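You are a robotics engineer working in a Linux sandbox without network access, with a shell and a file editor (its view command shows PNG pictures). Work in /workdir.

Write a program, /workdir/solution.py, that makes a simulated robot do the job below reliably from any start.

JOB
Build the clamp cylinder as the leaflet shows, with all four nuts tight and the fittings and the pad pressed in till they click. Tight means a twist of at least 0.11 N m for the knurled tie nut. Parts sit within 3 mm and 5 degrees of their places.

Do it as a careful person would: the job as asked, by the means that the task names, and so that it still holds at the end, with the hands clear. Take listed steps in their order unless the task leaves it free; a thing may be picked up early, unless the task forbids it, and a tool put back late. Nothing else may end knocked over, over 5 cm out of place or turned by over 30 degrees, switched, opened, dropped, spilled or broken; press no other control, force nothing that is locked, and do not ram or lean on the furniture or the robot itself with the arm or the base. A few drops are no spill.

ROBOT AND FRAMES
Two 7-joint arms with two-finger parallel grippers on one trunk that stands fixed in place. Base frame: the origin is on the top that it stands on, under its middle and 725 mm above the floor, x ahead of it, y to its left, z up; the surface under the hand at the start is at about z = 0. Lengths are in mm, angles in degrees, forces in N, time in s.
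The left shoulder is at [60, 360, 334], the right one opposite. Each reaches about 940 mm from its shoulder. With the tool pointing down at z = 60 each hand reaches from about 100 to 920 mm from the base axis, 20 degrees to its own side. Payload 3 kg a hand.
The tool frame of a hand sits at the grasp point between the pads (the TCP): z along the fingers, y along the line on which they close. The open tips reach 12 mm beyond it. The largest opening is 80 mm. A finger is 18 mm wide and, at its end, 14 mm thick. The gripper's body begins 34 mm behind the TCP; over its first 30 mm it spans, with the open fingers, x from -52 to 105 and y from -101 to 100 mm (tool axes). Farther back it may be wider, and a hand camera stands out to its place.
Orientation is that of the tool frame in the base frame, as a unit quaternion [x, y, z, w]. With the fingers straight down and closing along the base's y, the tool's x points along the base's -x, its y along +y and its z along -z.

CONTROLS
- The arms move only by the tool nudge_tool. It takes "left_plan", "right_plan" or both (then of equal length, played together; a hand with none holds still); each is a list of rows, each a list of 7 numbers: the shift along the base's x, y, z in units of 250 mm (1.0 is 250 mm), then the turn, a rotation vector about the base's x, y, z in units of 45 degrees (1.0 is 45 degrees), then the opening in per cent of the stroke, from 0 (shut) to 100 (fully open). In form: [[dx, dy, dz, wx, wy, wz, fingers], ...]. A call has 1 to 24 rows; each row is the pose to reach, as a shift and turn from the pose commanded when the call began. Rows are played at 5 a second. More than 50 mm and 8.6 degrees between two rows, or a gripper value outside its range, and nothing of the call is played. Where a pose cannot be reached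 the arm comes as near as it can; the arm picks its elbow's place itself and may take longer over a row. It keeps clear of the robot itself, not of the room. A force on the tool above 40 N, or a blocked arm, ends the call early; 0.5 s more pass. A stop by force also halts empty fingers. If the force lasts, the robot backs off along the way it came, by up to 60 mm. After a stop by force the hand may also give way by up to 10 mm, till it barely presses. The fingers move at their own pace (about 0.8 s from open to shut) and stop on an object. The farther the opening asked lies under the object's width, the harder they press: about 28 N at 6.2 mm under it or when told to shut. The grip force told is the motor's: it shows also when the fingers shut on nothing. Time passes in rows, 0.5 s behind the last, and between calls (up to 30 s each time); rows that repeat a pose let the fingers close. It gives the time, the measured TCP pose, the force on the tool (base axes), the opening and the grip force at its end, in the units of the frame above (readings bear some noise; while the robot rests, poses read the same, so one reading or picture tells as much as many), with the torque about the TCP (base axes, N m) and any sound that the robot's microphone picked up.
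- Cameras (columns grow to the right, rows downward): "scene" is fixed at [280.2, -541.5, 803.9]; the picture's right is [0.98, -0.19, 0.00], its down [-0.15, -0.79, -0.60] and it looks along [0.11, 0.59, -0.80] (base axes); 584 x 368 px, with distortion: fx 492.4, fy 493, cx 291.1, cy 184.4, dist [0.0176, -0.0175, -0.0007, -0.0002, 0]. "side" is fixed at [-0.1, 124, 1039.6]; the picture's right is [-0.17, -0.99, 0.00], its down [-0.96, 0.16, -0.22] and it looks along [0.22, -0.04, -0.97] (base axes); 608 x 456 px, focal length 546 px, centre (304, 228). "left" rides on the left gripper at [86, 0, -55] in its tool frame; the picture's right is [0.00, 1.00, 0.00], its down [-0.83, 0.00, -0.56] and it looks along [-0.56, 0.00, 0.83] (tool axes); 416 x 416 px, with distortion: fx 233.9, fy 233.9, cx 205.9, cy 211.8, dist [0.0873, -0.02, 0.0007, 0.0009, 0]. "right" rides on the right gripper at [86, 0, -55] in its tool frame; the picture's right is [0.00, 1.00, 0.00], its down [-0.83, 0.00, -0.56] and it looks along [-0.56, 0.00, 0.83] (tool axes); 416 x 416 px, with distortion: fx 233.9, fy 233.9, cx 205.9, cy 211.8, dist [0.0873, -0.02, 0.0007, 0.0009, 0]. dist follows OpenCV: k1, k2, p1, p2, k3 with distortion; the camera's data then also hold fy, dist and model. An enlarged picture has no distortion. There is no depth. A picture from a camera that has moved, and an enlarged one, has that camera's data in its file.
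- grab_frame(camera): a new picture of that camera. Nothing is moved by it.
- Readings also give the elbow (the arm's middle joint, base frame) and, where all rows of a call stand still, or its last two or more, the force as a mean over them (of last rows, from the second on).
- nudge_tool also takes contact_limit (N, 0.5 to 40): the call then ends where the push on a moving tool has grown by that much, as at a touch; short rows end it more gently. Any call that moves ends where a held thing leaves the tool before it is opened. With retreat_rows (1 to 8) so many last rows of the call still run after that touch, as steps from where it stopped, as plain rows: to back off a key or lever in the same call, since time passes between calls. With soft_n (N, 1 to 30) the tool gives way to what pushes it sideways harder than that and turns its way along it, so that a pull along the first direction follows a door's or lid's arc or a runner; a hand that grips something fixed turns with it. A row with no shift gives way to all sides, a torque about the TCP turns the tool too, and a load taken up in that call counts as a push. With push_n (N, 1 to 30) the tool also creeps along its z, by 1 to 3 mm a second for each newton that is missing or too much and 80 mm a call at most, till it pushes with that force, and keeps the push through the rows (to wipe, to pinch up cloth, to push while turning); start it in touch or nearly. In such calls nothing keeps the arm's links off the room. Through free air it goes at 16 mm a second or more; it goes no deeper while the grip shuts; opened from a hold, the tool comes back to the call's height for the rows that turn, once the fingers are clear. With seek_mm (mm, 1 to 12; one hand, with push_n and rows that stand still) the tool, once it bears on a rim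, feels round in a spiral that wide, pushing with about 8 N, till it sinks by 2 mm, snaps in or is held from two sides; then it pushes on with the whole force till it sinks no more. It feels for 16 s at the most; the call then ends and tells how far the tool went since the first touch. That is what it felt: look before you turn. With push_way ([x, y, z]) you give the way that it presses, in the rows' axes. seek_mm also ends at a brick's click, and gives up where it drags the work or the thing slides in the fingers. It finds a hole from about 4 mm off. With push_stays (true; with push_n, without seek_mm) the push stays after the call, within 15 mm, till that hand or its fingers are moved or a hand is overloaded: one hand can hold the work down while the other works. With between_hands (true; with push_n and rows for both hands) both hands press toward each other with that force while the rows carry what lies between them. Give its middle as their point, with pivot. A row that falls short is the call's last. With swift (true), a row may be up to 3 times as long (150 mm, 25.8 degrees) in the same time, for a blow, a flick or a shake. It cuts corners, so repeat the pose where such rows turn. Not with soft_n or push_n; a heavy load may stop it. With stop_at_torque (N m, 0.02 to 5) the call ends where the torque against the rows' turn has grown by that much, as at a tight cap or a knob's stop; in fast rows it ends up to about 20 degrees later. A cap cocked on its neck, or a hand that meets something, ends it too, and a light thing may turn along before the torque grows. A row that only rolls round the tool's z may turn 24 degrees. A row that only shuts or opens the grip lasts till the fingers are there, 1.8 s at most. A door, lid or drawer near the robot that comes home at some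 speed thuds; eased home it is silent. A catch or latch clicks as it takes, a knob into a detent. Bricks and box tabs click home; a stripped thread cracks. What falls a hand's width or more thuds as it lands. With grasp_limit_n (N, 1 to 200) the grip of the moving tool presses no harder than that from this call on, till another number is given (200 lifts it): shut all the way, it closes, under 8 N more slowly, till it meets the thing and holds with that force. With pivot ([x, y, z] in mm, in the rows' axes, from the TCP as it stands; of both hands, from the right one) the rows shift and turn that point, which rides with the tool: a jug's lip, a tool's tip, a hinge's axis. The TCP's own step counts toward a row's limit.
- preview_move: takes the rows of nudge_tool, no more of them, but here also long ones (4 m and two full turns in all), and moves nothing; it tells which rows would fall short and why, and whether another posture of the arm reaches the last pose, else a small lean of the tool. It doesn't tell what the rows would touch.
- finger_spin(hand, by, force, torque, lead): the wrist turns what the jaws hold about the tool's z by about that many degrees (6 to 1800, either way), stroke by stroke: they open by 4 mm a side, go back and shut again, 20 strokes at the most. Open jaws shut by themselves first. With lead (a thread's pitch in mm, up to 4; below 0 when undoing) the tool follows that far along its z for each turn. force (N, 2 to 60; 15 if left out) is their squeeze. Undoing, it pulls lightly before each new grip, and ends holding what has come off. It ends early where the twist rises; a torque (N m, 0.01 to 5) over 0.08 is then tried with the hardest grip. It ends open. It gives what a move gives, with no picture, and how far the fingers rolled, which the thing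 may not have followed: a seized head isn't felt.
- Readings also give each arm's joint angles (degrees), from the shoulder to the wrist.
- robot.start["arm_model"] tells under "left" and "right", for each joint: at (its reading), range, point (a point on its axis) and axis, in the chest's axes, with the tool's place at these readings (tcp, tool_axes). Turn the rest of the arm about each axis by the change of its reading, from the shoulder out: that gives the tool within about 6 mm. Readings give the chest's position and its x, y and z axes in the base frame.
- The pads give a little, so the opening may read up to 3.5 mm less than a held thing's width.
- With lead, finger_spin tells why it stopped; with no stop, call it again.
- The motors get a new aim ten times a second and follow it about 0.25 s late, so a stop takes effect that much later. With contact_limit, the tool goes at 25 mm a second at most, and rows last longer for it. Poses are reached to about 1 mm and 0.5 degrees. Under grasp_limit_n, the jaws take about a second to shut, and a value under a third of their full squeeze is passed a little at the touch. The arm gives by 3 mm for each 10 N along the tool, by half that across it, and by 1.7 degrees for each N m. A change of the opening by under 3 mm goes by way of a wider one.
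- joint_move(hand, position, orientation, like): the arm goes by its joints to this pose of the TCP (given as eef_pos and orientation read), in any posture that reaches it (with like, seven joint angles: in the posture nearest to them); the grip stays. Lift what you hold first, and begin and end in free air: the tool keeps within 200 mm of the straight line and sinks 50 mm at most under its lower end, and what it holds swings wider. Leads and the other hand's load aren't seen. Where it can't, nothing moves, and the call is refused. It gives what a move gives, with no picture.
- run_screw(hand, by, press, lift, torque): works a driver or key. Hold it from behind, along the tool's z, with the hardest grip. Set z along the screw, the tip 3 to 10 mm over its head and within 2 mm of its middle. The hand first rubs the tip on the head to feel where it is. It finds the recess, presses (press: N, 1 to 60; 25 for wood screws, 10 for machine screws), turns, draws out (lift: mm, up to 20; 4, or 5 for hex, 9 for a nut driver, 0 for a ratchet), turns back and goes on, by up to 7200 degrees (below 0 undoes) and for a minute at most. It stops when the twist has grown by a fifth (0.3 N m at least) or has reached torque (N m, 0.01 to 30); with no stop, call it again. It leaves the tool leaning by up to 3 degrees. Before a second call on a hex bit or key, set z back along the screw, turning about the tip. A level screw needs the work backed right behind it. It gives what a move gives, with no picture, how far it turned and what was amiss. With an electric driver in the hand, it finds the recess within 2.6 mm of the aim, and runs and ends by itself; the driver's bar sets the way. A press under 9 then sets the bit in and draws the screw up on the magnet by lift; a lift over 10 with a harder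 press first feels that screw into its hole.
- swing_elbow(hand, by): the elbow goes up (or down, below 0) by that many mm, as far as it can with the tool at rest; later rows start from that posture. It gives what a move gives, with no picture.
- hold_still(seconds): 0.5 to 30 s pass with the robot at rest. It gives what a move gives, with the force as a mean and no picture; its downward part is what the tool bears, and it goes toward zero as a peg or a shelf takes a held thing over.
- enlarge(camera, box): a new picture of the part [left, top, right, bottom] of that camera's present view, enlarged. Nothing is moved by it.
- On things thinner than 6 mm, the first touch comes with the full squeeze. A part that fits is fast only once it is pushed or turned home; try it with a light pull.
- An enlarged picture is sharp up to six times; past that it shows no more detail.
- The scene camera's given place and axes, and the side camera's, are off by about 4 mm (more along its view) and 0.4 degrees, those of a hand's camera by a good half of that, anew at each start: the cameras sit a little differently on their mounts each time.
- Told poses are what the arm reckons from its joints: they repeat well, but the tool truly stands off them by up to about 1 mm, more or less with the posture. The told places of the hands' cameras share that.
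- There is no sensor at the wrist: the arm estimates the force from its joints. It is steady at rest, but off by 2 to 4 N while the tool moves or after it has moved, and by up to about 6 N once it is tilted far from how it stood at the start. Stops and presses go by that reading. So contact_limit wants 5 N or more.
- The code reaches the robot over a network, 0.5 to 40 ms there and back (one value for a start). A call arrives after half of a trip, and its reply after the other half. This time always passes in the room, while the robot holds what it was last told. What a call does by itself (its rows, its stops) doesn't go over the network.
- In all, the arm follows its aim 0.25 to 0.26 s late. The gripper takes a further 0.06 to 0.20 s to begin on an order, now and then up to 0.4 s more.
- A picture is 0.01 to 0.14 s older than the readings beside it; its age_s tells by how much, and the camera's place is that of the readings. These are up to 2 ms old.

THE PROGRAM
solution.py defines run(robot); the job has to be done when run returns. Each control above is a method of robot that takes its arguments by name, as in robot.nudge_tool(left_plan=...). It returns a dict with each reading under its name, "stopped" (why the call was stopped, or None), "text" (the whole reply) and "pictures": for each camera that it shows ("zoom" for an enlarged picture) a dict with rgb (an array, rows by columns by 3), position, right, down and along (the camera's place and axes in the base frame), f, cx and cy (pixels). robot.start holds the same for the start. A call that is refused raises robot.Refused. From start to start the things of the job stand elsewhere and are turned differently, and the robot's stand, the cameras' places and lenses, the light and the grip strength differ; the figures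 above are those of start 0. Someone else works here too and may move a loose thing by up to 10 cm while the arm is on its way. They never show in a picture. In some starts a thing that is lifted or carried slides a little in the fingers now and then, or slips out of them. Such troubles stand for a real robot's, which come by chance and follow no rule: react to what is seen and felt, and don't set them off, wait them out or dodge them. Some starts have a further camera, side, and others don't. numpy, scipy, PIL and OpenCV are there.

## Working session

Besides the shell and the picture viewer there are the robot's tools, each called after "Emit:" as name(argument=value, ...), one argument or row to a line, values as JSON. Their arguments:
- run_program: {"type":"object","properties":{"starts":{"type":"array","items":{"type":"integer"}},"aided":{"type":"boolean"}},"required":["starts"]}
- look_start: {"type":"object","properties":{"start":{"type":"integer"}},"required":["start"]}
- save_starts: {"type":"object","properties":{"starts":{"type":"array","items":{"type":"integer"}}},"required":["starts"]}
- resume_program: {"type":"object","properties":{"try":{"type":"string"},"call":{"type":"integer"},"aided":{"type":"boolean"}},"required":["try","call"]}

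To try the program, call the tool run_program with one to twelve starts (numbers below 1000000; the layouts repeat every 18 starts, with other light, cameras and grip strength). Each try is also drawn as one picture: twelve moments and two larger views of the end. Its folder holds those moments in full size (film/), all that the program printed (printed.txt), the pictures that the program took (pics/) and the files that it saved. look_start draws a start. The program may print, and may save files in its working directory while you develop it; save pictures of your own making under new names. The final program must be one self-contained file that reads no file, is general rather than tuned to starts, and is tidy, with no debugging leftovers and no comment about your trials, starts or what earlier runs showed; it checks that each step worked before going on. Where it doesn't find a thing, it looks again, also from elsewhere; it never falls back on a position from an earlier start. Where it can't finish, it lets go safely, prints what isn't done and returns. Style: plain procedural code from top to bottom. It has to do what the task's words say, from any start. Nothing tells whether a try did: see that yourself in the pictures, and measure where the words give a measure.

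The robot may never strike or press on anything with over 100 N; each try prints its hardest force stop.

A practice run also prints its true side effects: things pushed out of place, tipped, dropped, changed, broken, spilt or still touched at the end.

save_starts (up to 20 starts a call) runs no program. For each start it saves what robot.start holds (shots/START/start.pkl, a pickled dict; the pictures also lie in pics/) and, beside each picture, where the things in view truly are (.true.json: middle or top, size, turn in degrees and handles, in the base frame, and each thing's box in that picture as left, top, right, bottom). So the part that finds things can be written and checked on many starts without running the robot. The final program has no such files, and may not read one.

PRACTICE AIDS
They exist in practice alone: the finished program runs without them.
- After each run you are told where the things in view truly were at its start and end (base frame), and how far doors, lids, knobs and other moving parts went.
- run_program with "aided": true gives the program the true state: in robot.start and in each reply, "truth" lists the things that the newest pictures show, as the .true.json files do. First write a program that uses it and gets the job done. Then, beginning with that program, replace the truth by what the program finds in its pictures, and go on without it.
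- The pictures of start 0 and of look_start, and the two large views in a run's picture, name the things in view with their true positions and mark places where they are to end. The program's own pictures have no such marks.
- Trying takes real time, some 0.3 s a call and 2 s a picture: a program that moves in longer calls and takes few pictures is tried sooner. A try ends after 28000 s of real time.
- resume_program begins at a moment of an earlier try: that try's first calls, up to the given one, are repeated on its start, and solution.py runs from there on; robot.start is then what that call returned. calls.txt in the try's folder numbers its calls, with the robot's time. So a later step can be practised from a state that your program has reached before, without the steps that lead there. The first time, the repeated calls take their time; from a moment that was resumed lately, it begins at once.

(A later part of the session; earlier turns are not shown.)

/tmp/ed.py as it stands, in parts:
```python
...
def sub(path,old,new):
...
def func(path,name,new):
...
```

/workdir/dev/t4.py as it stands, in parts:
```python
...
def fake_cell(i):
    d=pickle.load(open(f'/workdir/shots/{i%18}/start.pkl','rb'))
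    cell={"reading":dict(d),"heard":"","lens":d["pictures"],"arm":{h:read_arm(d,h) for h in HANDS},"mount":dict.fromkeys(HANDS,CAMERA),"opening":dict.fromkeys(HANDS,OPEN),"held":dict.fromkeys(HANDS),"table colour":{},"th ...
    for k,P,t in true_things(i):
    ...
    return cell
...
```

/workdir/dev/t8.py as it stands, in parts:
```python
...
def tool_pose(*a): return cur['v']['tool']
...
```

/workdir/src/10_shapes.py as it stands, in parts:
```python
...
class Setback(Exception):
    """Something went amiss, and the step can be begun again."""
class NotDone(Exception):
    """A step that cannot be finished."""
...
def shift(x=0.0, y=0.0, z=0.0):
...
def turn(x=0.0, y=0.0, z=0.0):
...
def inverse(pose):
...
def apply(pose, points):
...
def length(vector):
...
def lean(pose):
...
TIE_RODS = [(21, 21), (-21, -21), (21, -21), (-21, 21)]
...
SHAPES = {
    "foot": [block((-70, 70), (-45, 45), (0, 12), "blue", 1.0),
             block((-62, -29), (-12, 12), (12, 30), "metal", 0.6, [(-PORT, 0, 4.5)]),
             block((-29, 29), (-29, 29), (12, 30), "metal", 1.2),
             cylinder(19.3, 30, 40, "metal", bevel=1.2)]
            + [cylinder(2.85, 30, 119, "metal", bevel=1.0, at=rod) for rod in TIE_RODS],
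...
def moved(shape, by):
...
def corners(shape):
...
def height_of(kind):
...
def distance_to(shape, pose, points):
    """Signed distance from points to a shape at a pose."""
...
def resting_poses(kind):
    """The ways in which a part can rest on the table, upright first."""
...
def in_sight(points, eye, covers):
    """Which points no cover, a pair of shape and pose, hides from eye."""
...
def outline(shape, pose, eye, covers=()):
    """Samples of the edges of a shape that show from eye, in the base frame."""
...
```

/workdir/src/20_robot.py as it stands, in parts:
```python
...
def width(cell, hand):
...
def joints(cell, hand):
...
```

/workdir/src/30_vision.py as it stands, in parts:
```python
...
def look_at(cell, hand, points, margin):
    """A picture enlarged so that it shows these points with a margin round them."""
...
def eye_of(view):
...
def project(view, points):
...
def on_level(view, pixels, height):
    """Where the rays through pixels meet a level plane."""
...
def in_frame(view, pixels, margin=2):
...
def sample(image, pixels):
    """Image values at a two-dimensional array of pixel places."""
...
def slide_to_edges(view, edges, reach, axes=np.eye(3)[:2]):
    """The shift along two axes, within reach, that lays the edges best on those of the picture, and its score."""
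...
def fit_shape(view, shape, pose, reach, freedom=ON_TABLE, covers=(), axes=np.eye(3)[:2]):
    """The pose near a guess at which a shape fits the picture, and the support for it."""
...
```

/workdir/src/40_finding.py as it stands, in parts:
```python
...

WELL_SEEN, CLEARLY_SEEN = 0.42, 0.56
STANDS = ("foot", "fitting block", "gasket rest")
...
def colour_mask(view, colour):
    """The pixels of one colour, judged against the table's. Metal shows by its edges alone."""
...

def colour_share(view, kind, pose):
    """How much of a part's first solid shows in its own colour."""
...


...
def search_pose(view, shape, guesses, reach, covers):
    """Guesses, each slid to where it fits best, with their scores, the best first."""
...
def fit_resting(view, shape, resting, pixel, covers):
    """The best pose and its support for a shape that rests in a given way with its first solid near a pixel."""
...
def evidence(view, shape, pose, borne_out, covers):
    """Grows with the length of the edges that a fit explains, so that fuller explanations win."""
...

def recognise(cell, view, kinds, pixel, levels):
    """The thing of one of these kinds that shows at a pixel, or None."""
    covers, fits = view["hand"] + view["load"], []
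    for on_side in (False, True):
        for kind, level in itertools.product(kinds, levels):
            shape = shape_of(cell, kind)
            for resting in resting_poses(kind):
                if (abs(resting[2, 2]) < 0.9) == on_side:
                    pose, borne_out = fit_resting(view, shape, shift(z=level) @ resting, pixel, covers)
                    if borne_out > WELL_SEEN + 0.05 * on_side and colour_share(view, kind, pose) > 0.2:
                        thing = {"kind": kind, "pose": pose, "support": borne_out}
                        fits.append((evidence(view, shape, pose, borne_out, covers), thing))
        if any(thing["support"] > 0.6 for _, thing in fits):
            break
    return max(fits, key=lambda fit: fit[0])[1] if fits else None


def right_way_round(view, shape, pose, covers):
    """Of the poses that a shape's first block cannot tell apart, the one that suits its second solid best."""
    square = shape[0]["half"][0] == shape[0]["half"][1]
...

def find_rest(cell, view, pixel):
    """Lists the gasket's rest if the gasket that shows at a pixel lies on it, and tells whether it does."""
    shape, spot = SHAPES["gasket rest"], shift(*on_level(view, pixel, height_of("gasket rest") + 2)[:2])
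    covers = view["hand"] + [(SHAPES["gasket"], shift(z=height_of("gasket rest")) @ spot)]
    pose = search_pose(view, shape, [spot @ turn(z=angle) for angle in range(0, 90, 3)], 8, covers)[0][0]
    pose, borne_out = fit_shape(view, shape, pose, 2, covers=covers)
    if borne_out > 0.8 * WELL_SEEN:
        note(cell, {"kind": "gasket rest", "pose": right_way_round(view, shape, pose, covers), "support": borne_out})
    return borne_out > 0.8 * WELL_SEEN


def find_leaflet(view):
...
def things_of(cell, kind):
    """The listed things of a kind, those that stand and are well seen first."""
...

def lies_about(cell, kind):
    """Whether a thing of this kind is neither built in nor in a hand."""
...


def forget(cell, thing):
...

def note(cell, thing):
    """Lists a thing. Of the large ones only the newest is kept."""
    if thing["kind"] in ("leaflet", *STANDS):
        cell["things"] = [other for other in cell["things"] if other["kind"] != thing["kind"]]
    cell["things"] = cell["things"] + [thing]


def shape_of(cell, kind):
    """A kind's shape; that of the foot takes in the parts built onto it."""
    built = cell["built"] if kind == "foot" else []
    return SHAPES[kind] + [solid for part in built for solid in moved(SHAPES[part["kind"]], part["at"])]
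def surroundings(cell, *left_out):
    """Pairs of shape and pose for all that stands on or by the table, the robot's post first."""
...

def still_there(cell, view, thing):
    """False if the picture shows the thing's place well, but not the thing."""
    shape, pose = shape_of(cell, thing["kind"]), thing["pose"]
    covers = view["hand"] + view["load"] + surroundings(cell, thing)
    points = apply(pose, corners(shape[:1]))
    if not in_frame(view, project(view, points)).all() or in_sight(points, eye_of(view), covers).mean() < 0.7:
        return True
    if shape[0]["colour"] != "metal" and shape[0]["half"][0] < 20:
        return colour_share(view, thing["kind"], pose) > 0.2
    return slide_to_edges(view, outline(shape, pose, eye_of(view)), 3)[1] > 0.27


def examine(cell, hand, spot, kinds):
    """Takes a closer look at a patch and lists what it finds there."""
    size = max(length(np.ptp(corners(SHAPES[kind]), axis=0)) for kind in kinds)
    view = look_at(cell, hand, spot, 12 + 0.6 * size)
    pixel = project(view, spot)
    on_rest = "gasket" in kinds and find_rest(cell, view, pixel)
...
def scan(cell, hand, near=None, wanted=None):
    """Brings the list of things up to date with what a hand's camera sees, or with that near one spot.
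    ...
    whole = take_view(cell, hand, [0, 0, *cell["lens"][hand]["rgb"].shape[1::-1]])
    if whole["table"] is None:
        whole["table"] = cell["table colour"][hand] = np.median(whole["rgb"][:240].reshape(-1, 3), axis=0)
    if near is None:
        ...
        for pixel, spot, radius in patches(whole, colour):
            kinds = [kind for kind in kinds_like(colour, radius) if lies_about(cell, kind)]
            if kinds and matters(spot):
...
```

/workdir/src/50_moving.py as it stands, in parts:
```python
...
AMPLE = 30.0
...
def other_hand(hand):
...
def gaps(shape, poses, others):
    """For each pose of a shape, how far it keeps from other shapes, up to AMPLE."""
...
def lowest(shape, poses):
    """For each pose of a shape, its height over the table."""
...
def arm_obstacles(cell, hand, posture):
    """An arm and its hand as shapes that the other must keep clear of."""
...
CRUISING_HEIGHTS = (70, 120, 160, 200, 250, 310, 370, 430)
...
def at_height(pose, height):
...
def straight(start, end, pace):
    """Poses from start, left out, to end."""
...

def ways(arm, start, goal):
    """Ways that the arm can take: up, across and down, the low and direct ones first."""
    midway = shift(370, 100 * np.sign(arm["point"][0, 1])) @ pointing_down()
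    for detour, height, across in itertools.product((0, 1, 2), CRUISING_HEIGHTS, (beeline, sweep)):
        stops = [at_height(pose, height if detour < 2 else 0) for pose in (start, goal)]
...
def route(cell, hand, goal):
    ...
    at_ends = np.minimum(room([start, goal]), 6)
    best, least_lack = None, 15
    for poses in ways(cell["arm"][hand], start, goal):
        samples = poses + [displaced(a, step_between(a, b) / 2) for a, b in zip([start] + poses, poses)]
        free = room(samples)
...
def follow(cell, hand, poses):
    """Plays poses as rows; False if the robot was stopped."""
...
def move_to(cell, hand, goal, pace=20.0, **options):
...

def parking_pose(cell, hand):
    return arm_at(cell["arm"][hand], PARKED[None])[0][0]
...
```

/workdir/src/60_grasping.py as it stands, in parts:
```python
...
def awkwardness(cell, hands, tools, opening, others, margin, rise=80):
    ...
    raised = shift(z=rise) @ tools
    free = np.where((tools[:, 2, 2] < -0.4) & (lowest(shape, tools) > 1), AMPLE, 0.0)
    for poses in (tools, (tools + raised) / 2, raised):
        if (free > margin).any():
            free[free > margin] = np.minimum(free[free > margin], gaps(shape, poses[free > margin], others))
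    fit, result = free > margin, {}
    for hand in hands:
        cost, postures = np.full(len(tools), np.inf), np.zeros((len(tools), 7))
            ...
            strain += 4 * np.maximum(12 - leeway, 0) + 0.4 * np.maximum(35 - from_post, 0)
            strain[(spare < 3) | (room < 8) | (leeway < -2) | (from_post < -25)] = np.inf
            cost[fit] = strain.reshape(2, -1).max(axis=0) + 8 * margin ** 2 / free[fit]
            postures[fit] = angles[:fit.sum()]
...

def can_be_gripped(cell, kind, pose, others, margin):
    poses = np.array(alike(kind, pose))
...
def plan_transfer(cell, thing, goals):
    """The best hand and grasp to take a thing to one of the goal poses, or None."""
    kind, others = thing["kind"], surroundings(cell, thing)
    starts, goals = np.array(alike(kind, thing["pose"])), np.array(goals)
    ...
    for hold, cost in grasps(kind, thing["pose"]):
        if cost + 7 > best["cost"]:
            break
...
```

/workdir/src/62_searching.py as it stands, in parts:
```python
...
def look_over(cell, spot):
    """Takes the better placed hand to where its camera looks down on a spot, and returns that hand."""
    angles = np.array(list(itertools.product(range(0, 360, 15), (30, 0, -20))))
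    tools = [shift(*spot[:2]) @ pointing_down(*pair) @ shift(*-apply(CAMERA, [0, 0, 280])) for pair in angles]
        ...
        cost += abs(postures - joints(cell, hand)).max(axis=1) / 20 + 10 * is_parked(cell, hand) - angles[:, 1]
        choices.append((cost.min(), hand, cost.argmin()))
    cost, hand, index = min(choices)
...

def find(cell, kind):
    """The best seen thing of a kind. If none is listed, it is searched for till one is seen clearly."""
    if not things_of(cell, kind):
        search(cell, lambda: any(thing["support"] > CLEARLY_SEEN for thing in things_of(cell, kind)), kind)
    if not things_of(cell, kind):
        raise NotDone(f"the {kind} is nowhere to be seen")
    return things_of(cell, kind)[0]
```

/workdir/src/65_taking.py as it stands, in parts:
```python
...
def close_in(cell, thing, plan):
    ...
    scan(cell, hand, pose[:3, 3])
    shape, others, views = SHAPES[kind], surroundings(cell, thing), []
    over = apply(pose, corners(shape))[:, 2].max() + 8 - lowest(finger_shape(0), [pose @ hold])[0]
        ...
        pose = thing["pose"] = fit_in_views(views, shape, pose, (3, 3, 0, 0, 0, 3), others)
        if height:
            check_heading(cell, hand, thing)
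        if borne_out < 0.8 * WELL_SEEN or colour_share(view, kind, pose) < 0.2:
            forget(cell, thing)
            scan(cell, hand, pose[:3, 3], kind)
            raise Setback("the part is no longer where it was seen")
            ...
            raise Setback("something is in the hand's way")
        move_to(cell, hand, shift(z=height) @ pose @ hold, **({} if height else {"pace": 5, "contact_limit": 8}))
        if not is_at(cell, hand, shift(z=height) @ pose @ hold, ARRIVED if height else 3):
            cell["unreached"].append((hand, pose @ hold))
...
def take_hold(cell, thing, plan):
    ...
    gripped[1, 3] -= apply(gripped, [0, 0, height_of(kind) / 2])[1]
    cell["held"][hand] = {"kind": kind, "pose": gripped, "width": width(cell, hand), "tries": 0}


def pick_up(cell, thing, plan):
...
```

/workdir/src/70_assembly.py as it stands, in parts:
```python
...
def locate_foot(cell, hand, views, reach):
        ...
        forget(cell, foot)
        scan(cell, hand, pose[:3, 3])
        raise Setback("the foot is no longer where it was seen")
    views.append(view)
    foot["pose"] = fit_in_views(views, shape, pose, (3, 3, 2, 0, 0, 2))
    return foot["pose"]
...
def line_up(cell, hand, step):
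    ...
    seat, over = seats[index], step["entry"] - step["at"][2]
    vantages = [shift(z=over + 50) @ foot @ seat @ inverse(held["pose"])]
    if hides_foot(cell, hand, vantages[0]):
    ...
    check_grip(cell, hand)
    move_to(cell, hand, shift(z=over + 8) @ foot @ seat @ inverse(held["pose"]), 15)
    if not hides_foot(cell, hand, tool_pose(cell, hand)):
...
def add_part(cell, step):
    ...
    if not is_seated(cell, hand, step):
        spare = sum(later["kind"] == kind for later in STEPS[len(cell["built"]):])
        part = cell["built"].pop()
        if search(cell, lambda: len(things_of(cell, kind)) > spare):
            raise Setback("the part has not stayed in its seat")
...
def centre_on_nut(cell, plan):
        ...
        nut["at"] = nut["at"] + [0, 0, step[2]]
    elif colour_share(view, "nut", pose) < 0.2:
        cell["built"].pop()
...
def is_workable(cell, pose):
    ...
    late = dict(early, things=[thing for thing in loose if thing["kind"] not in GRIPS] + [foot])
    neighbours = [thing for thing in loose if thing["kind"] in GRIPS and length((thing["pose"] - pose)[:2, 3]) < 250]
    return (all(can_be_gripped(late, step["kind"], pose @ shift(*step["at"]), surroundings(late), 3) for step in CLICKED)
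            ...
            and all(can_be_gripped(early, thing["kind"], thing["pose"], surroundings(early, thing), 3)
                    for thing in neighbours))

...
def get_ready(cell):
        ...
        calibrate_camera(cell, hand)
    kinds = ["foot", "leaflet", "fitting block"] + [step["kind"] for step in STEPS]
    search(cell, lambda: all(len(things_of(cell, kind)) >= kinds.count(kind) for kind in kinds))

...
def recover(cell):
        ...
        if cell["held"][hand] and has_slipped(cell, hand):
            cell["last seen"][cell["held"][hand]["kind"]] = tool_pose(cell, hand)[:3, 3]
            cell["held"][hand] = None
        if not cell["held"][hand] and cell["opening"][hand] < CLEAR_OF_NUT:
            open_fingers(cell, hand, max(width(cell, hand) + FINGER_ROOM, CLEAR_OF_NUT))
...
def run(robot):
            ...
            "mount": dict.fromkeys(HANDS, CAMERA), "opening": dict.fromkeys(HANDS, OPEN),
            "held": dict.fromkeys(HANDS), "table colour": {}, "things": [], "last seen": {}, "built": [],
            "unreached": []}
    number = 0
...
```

View /tmp/m.png

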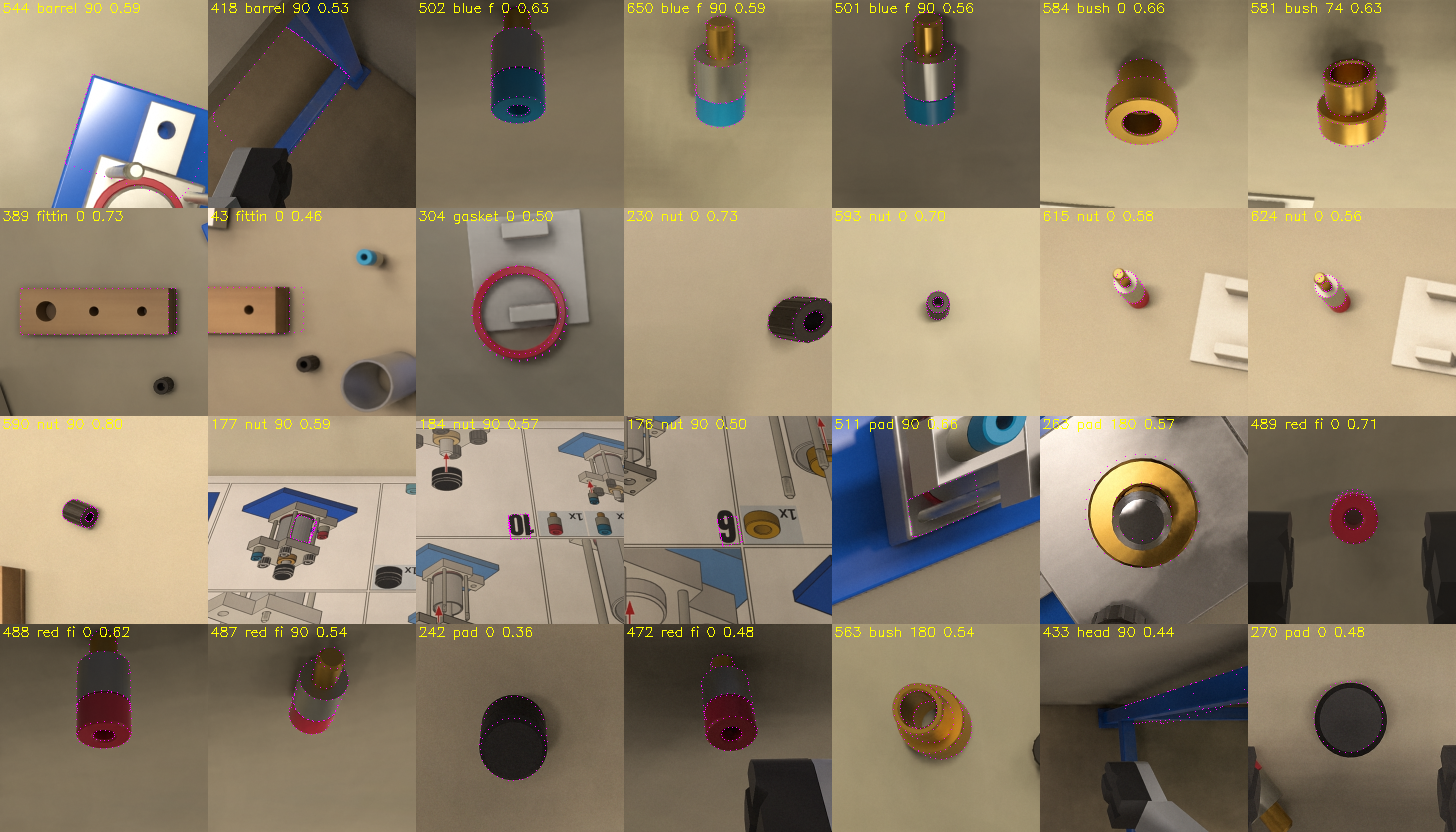

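```bash
cd /workdir && cat > /tmp/e.py <<'E'
exec(open('/workdir/dev/ed.py').read())
F='40_finding.py'
sub(F,'WELL_SEEN, CLEARLY_SEEN = 0.42, 0.56','WELL_SEEN, CLEARLY_SEEN = 0.42, 0.52')
func(F,'colour_share','''
def has_its_colour(view, kind, pose):
    """Whether a part's first solid, as far as the part itself leaves it in sight, shows in its own colour."""
    solid = SHAPES[kind][0]
    grid = np.array(list(itertools.product(np.linspace(-0.9, 0.9, 7), repeat=3)))
    points = apply(pose, solid["middle"] + grid * solid["half"])
    points = points[distance_to([solid], pose, points) < 0]
    shown = in_sight(points, eye_of(view), [(SHAPES[kind][1:], pose), *view["hand"]])
    if solid["colour"] == "metal" or shown.mean() < 0.2:
        return True
    share = sample(colour_mask(view, solid["colour"]).astype(np.float32), project(view, points[shown])[None]).mean()
    return share > (0.5 if solid["colour"] == "black" else 0.2)
''')
func(F,'recognise','''
def recognise(cell, view, kinds, pixel, levels):
    """The thing of one of these kinds that shows at a pixel, or None."""
    covers, fits = view["hand"] + view["load"], []
    firm = surroundings(cell, *[thing for thing in cell["things"] if thing["support"] < CLEARLY_SEEN])
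    for on_side, kind, level in itertools.product((False, True), kinds, levels):
        shape = shape_of(cell, kind)
        needed = WELL_SEEN + 0.12 * (on_side and shape[0]["colour"] in ("metal", "black"))
        if on_side and any(thing["support"] > 0.66 and lean(thing["pose"]) < 45 for _, thing in fits):
            break
        for resting in resting_poses(kind):
            if (abs(resting[2, 2]) < 0.9) == on_side:
                pose, borne_out = fit_resting(view, shape, shift(z=level) @ resting, pixel, covers)
                if borne_out > needed and has_its_colour(view, kind, pose):
                    if borne_out > 0.7 or kind in STANDS or gaps(shape, [pose], firm)[0] > -3:
                        thing = {"kind": kind, "pose": pose, "support": borne_out}
                        fits.append((evidence(view, shape, pose, borne_out, covers), thing))
    return max(fits, key=lambda fit: fit[0])[1] if fits else None
''')
func(F,'find_rest','''
def find_rest(cell, view, pixel):
    """Looks for the gasket's rest under the gasket that shows at a pixel, and tells whether it is there."""
    shape, spot = SHAPES["gasket rest"], shift(*on_level(view, pixel, height_of("gasket rest") + 2)[:2])
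    covers = view["hand"] + [(SHAPES["gasket"], shift(z=height_of("gasket rest")) @ spot)]
    pose = search_pose(view, shape, [spot @ turn(z=angle) for angle in range(0, 90, 3)], 8, covers)[0][0]
    pose, borne_out = fit_shape(view, shape, right_way_round(view, shape, pose, covers), 2, covers=covers)
    if borne_out > max([0.8 * WELL_SEEN] + [old["support"] - 0.05 for old in things_of(cell, "gasket rest")]):
        note(cell, {"kind": "gasket rest", "pose": right_way_round(view, shape, pose, covers), "support": borne_out})
    return any(length((rest["pose"] - spot)[:2, 3]) < 10 for rest in things_of(cell, "gasket rest"))
''')
func(F,'lies_about','''
def loose_count(cell, kind):
    """How many things of a kind are neither built in nor in a hand."""
    used = sum(part["kind"] == kind for part in [*cell["built"], *cell["held"].values()] if part)
    return (len(TIE_RODS) if kind == "nut" else 1) - used


def is_missing(cell, kind):
    return len(things_of(cell, kind)) < loose_count(cell, kind)
''')
func(F,'note','''
def note(cell, thing):
    """Lists a thing. Of the large ones only the newest is kept, and nothing that would lie inside it."""
    if thing["kind"] in ("leaflet", *STANDS):
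        cell["things"] = [other for other in cell["things"] if other["kind"] != thing["kind"]
                          and distance_to(SHAPES[thing["kind"]], thing["pose"], other["pose"][:3, 3] + [0, 0, 5]) > -4]
    for kind, spot in cell["mistaken"]:
        thing["support"] -= 0.1 * (kind == thing["kind"] and length(spot - thing["pose"][:3, 3]) < 25)
    cell["things"] = cell["things"] + [thing]
''')
func(F,'still_there','''
def still_there(cell, view, thing):
    """False if the picture shows the thing's place well, but not the thing."""
    shape, pose = shape_of(cell, thing["kind"]), thing["pose"]
    covers = view["hand"] + view["load"] + view["other arm"] + surroundings(cell, thing)
    edges = outline(shape, pose, eye_of(view))
    points = edges[::len(edges) // 40 + 1, :3]
    if not in_frame(view, project(view, points)).all() or in_sight(points, eye_of(view), covers).mean() < 0.9:
        return True
    coloured, score = has_its_colour(view, thing["kind"], pose), slide_to_edges(view, edges, 4)[1]
    if shape[0]["colour"] != "metal" and shape[0]["half"][0] < 20:
        return score > (0.15 if coloured else 0.5)
    return score > 0.27
''')
sub(F,'''    size = max(length(np.ptp(corners(SHAPES[kind]), axis=0)) for kind in kinds)
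    view = look_at(cell, hand, spot, 12 + 0.6 * size)
''','''    size = max(length(corners(SHAPES[kind]) - SHAPES[kind][0]["middle"]).max() for kind in kinds)
    view = look_at(cell, hand, spot, 14 + 1.1 * size)
''')
sub(F,'''    if whole["table"] is None:
''','''    whole["other arm"] = arm_obstacles(cell, other_hand(hand), joints(cell, other_hand(hand)))
    if whole["table"] is None:
''')
sub(F,'if lies_about(cell, kind)]','if loose_count(cell, kind)]')

M='50_moving.py'
sub(M,'def ways(arm, start, goal):','def ways(arm, start, goal, heights):')
sub(M,'(0, 1, 2), CRUISING_HEIGHTS, (beeline','(0, 1, 2), heights, (beeline')
sub(M,'''    best, least_lack = None, 15
    for poses in ways(cell["arm"][hand], start, goal):
''','''    unseen = max([0] + [corners(shape_of(cell, kind))[:, 2].max() for kind in SHAPES if is_missing(cell, kind)])
    heights = [height for height in CRUISING_HEIGHTS if height > unseen + 30 + (height_of(held["kind"]) if held else 0)]
    best, least_lack = None, 15
    for poses in ways(cell["arm"][hand], start, goal, heights):
''')
sub(M,'def parking_pose(','''def come_down(cell, hand, goal):
    """Moves over a goal nearby, then straight down to it."""
    start = tool_pose(cell, hand)
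    above = at_height(goal, start[2, 3])
    if not follow(cell, hand, straight(start, above, 20) + straight(above, goal, 15)):
        raise Setback("the hand was stopped on its way down")


def parking_pose(''')

G='60_grasping.py'
sub(G,'''    for poses in (tools, (tools + raised) / 2, raised):
        if (free > margin).any():
            free[free > margin] = np.minimum(free[free > margin], gaps(shape, poses[free > margin], others))
    fit, result = free > margin, {}
''','''    tightness, result = np.zeros(len(tools)), {}
    for height in np.linspace(0, rise, 4 if rise else 1):
        if fit.any():
            free = gaps(shape, shift(z=height) @ tools[fit], others)
            tightness[fit] += (30 if height else 50) * (1 / np.maximum(free, 1) - 1 / AMPLE)
            fit[fit] = free > margin
''')
sub(G,'''    free = np.where((tools[:, 2, 2] < -0.4) & (lowest(shape, tools) > 1), AMPLE, 0.0)
''','''    fit = (tools[:, 2, 2] < -0.4) & (lowest(shape, tools) > 1)
''')
sub(G,'+ 8 * margin ** 2 / free[fit]','+ tightness[fit]')
sub(G,'def can_be_gripped(','''def neighbours(cell, thing):
    """What the hand has to keep clear of at a thing. It may come nearer to what the thing lies on."""
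    level = lowest(SHAPES[thing["kind"]], [thing["pose"]])[0] + 1
    return [([moved([solid], [0, 0, -2.0 * (pose[2, 3] + solid["middle"][2] + solid["half"][2] < level)])[0]
              for solid in shape], pose) for shape, pose in surroundings(cell, thing)]


def can_be_gripped(''')
sub(G,'kind, others = thing["kind"], surroundings(cell, thing)','kind, others = thing["kind"], neighbours(cell, thing)')
sub(G,'if cost + 7 > best["cost"]','if cost + 5 > best["cost"]')
sub(G,'(leeway < -2)','(leeway < -4)')

S='62_searching.py'
sub(S,'(30, 0, -20)','(18, 0, -20)')
sub(S,'''        choices.append((cost.min(), hand''','''        choices.append((cost.min() + 100 * bool(cell["held"][hand]), hand''')
func(S,'find','''
def find(cell, kind):
    """The best seen thing of a kind. If one of that kind is missing, it is searched for first."""
    def found():
        return sum(thing["support"] > CLEARLY_SEEN for thing in things_of(cell, kind)) >= loose_count(cell, kind)

    if is_missing(cell, kind):
        search(cell, found, kind)
    if not things_of(cell, kind):
        raise NotDone(f"the {kind} is nowhere to be seen")
    return things_of(cell, kind)[0]
''')

T='65_taking.py'
sub(T,'SHAPES[kind], surroundings(cell, thing), []','SHAPES[kind], neighbours(cell, thing), []')
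sub(T,'''    scan(cell, hand, pose[:3, 3])
    shape, others''','''    scan(cell, hand, pose[:3, 3])
    if all(other is not thing for other in cell["things"]):
        raise Setback("the part is no longer where it was seen")
    shape, others''')
sub(T,'''        if borne_out < 0.8 * WELL_SEEN or colour_share(view, kind, pose) < 0.2:
            forget(cell, thing)
''','''        if borne_out < (0.85 * WELL_SEEN if has_its_colour(view, kind, pose) else 0.65):
            cell["mistaken"].append((kind, plan["start"][:3, 3]))
            forget(cell, thing)
''')
sub(T,'''        move_to(cell, hand, shift(z=height) @ pose @ hold, **({} if height else {"pace": 5, "contact_limit": 8}))
''','''        if height:
            come_down(cell, hand, shift(z=height) @ pose @ hold)
        else:
            move_to(cell, hand, pose @ hold, 5, contact_limit=8)
''')
sub(T,'''"width": width(cell, hand), "tries": 0}
''','''"width": width(cell, hand), "tries": 0}
    cell["things"] = [other for other in cell["things"] if loose_count(cell, other["kind"])]
''')

A='70_assembly.py'
sub(A,'''    vantages = [shift(z=over + 50) @ foot @ seat @ inverse(held["pose"])]''','''    vantages = [at_height(shift(z=over + 50) @ foot @ seat @ inverse(held["pose"]), 175)]''')
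sub(A,'''    move_to(cell, hand, shift(z=over + 8) @ foot @ seat @ inverse(held["pose"]), 15)''','''    come_down(cell, hand, shift(z=over + 8) @ foot @ seat @ inverse(held["pose"]))''')
sub(A,'elif colour_share(view, "nut", pose) < 0.2:','elif not has_its_colour(view, "nut", pose):')
sub(A,'''        spare = sum(later["kind"] == kind for later in STEPS[len(cell["built"]):])
        part = cell["built"].pop()
        if search(cell, lambda: len(things_of(cell, kind)) > spare):''','''        part = cell["built"].pop()
        if search(cell, lambda: not is_missing(cell, kind)):''')
sub(A,'''    neighbours = [thing for thing in loose''','''    nearby = [thing for thing in loose''')
sub(A,'for thing in neighbours))','for thing in nearby))')
sub(A,'''    kinds = ["foot", "leaflet", "fitting block"] + [step["kind"] for step in STEPS]
    search(cell, lambda: all(len(things_of(cell, kind)) >= kinds.count(kind) for kind in kinds))''','''    search(cell, lambda: not any(is_missing(cell, kind) for kind in SHAPES))''')
sub(A,'''            cell["last seen"][cell["held"][hand]["kind"]] = tool_pose(cell, hand)[:3, 3]
            cell["held"][hand] = None
''','''            kind, cell["held"][hand] = cell["held"][hand]["kind"], None
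            cell["last seen"][kind] = (cell["last seen"][kind] + tool_pose(cell, hand)[:3, 3]) / 2
''')
sub(A,'''"built": [],
            "unreached": []}''','''"mistaken": [],
            "built": [], "unreached": []}''')
E
python3 /tmp/e.py; grep -n "colour_share\|lies_about" src/*.py dev/{dbg,drop,res,t4,t7,t9}.py | cut -c1-100; sed -i 's/"last seen":{}/"last seen":{},"mistaken":[]/' dev/t4.py dev/res.py; (timeout 560 python3 dev/t4.py 0 1 2 3 4 5 6 7 8 > /tmp/o1.txt 2>&1 & timeout 560 python3 dev/t4.py 9 10 11 12 13 14 15 16 17 > /tmp/o2.txt 2>&1; wait); cat /tmp/o1.txt /tmp/o2.txt | grep -v check | sed -E 's/\([LR][0-9]+ 46\), //g; s/np.float64//; s/,//g' | tr -s ' ' | cut -c1-230
```

```text
dev/t9.py:12:    t['colour']=colour_share(v,t['kind'],t['pose'])
layout 0 [328. 106.]
 gask L56 c44 barr R-21 c41 pist R12 c18 buff R12 c22 head R42 c23 bush L12 c47 nut L c21 nut R24 c26 nut R c16 nut R12 c21 red L42 c49 blue L c25 pad R c19 39s
layout 1 [401. 284.]
 gask R c19 barr R c19 pist R c13 buff R33 c24 head L42 c56 bush L c41 nut R c21 nut R c17 nut L c23 nut R c19 red R42 c38 blue L24 c31 pad R c16 34s
layout 2 [316. 116.]
 red fitting [451. 84.] RELAY ('right' 14 array([310. -60.]))
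 gask R c19 barr R c18 pist R24 c18 buff L48 c54 head R42 c28 bush R c36 nut R c17 nut R c18 nut R12 c21 nut R c19 red R42 c45 blue R c20 pad R c13 38s
layout 3 [343. 153.]
 gask R c19 barr R c17 pist R-28 c20 buff R c15 head R42 c24 bush R33 c49 nut R c16 nut R c14 nut L24 c25 nut R c25 red L42 c40 blue R c23 pad R-30 c38 39s
layout 4 [309. 385.]
 FOOT 5 [ 51. -45. 0. 0. 0. -25.] ('right' (12.951402254154468) 0) 15
 gask R12 c24 barr R c18 pist R c19 buff R-28 c105 head L24 c29 bush R c39 nut R c16 nut L24 c28 nut L24 c27 nut R c22 red L56 c69 blue R c24 pad R24 c20 46s
layout 5 [308. -37.]
 gask R c20 barr R c20 pist R33 c20 buff R c18 head L48 c73 bush L c37 nut L c15 nut L12 c23 nut L c16 (L0 40) nut L12 c21 red R42 c40 blue L c26 pad L c15 31s
layout 6 [194. 62.]
 gask R12 c23 barr R24 c60 pist R12 c17 buff R-12 c23 head R42 c59 bush L c48 nut L c22 nut L24 c23 (R0 40) nut L12 c24 nut L12 c19 red L56 c39 blue R24 c32 pad R12 c15 38s
layout 7 [172. -22.]
 FOOT 0 [ 108. -118. 0. 0. 0. 0.] ('left' (15.319759739931982) 24) 7
 gask R12 c27 barr R12 c30 pist L c17 buff L c17 head L24 c23 bush L c53 nut L24 c22 nut L c16 nut L c16 nut L12 c20 red L42 c49 blue L c26 pad R12 c24 38s
layout 8 [434. 230.]
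 gask R c21 barr R c22 pist R c12 buff R c14 head R24 c25 bush L c45 nut L c16 nut L c18 nut L c17 nut L c17 red L42 c46 blue L c22 pad L c16 33s
layout 9 [319. 8.]
 red fitting [ 417.54 -144.11] RELAY None
 red fitting NO PLAN
 gask R c22 barr R c18 pist R c15 buff R24 c24 head R33 c25 bush L56 c59 nut L c18 nut R c20 nut L-12 c25 nut L c17 blue L c23 pad R c17 33s
layout 10 [218. 83.]
 gask R c19 barr R c19 pist R c17 buff R c16 head R24 c33 bush R33 c52 nut R33 c61 nut R24 c23 nut R24 c24 nut R c19 red L56 c40 blue L24 c32 pad R c16 39s
layout 11 [327. 60.]
 gask R24 c25 barr R c18 pist R c14 buff R c16 head R42 c24 bush L42 c59 nut L42 c43 nut L c17 nut L33 c25 nut L24 c33 red L42 c41 blue L12 c29 pad L c18 36s
layout 12 [151. -84.]
 FOOT 0 [ 49. -16. 0. 0. 0. 100.] ('left' (22.172225385321948) 24) 9
 gask L12 c25 barr L c21 pist L24 c20 buff R24 c26 head R24 c30 bush L c41 nut L12 c19 nut L-12 c24 nut L c16 nut L c19 red L42 c37 blue L12 c26 pad L42 c25 44s
layout 13 [270. -78.]
 gask R33 c27 barr L c21 pist R24 c22 buff R c20 head R24 c25 bush L c39 nut L c18 nut L c16 nut L c16 nut L c16 red R56 c41 blue L c24 pad R c21 36s
layout 14 [312. 285.]
 FOOT 15 [108. -5. 0. 0. 0. -25.] ('right' (9.942221730132728) 0) 33
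 gask R12 c24 barr L c27 pist R c17 buff R-30 c122 head R-12 c60 bush R c39 nut R c16 nut R c19 nut R c16 nut R c16 red R42 c50 blue R33 c27 pad L12 c22 65s
layout 15 [270. -10.]
 gask R c23 barr R c19 pist R c15 buff R c19 head L12 c56 bush L c36 nut L c17 nut L c17 nut L c18 nut L c16 red L42 c43 blue L c22 pad R c19 33s
layout 16 [617. 10.]
 gask R-12 c27 barr R c18 pist R c14 buff R c15 head R33 c26 bush R c37 nut R c18 nut R c19 (R0 17) nut L c18 (L0 23) nut L c15 red L56 c39 blue L c29 pad R c16 33s
layout 17 [377. 229.]
 gask L24 c27 barr R c23 pist R c13 buff L48 c35 head L33 c24 bush L48 c70 nut R c19 nut R c15 nut R c15 nut R42 c34 red L56 c58 blue L c24 pad L12 c18 35s
```

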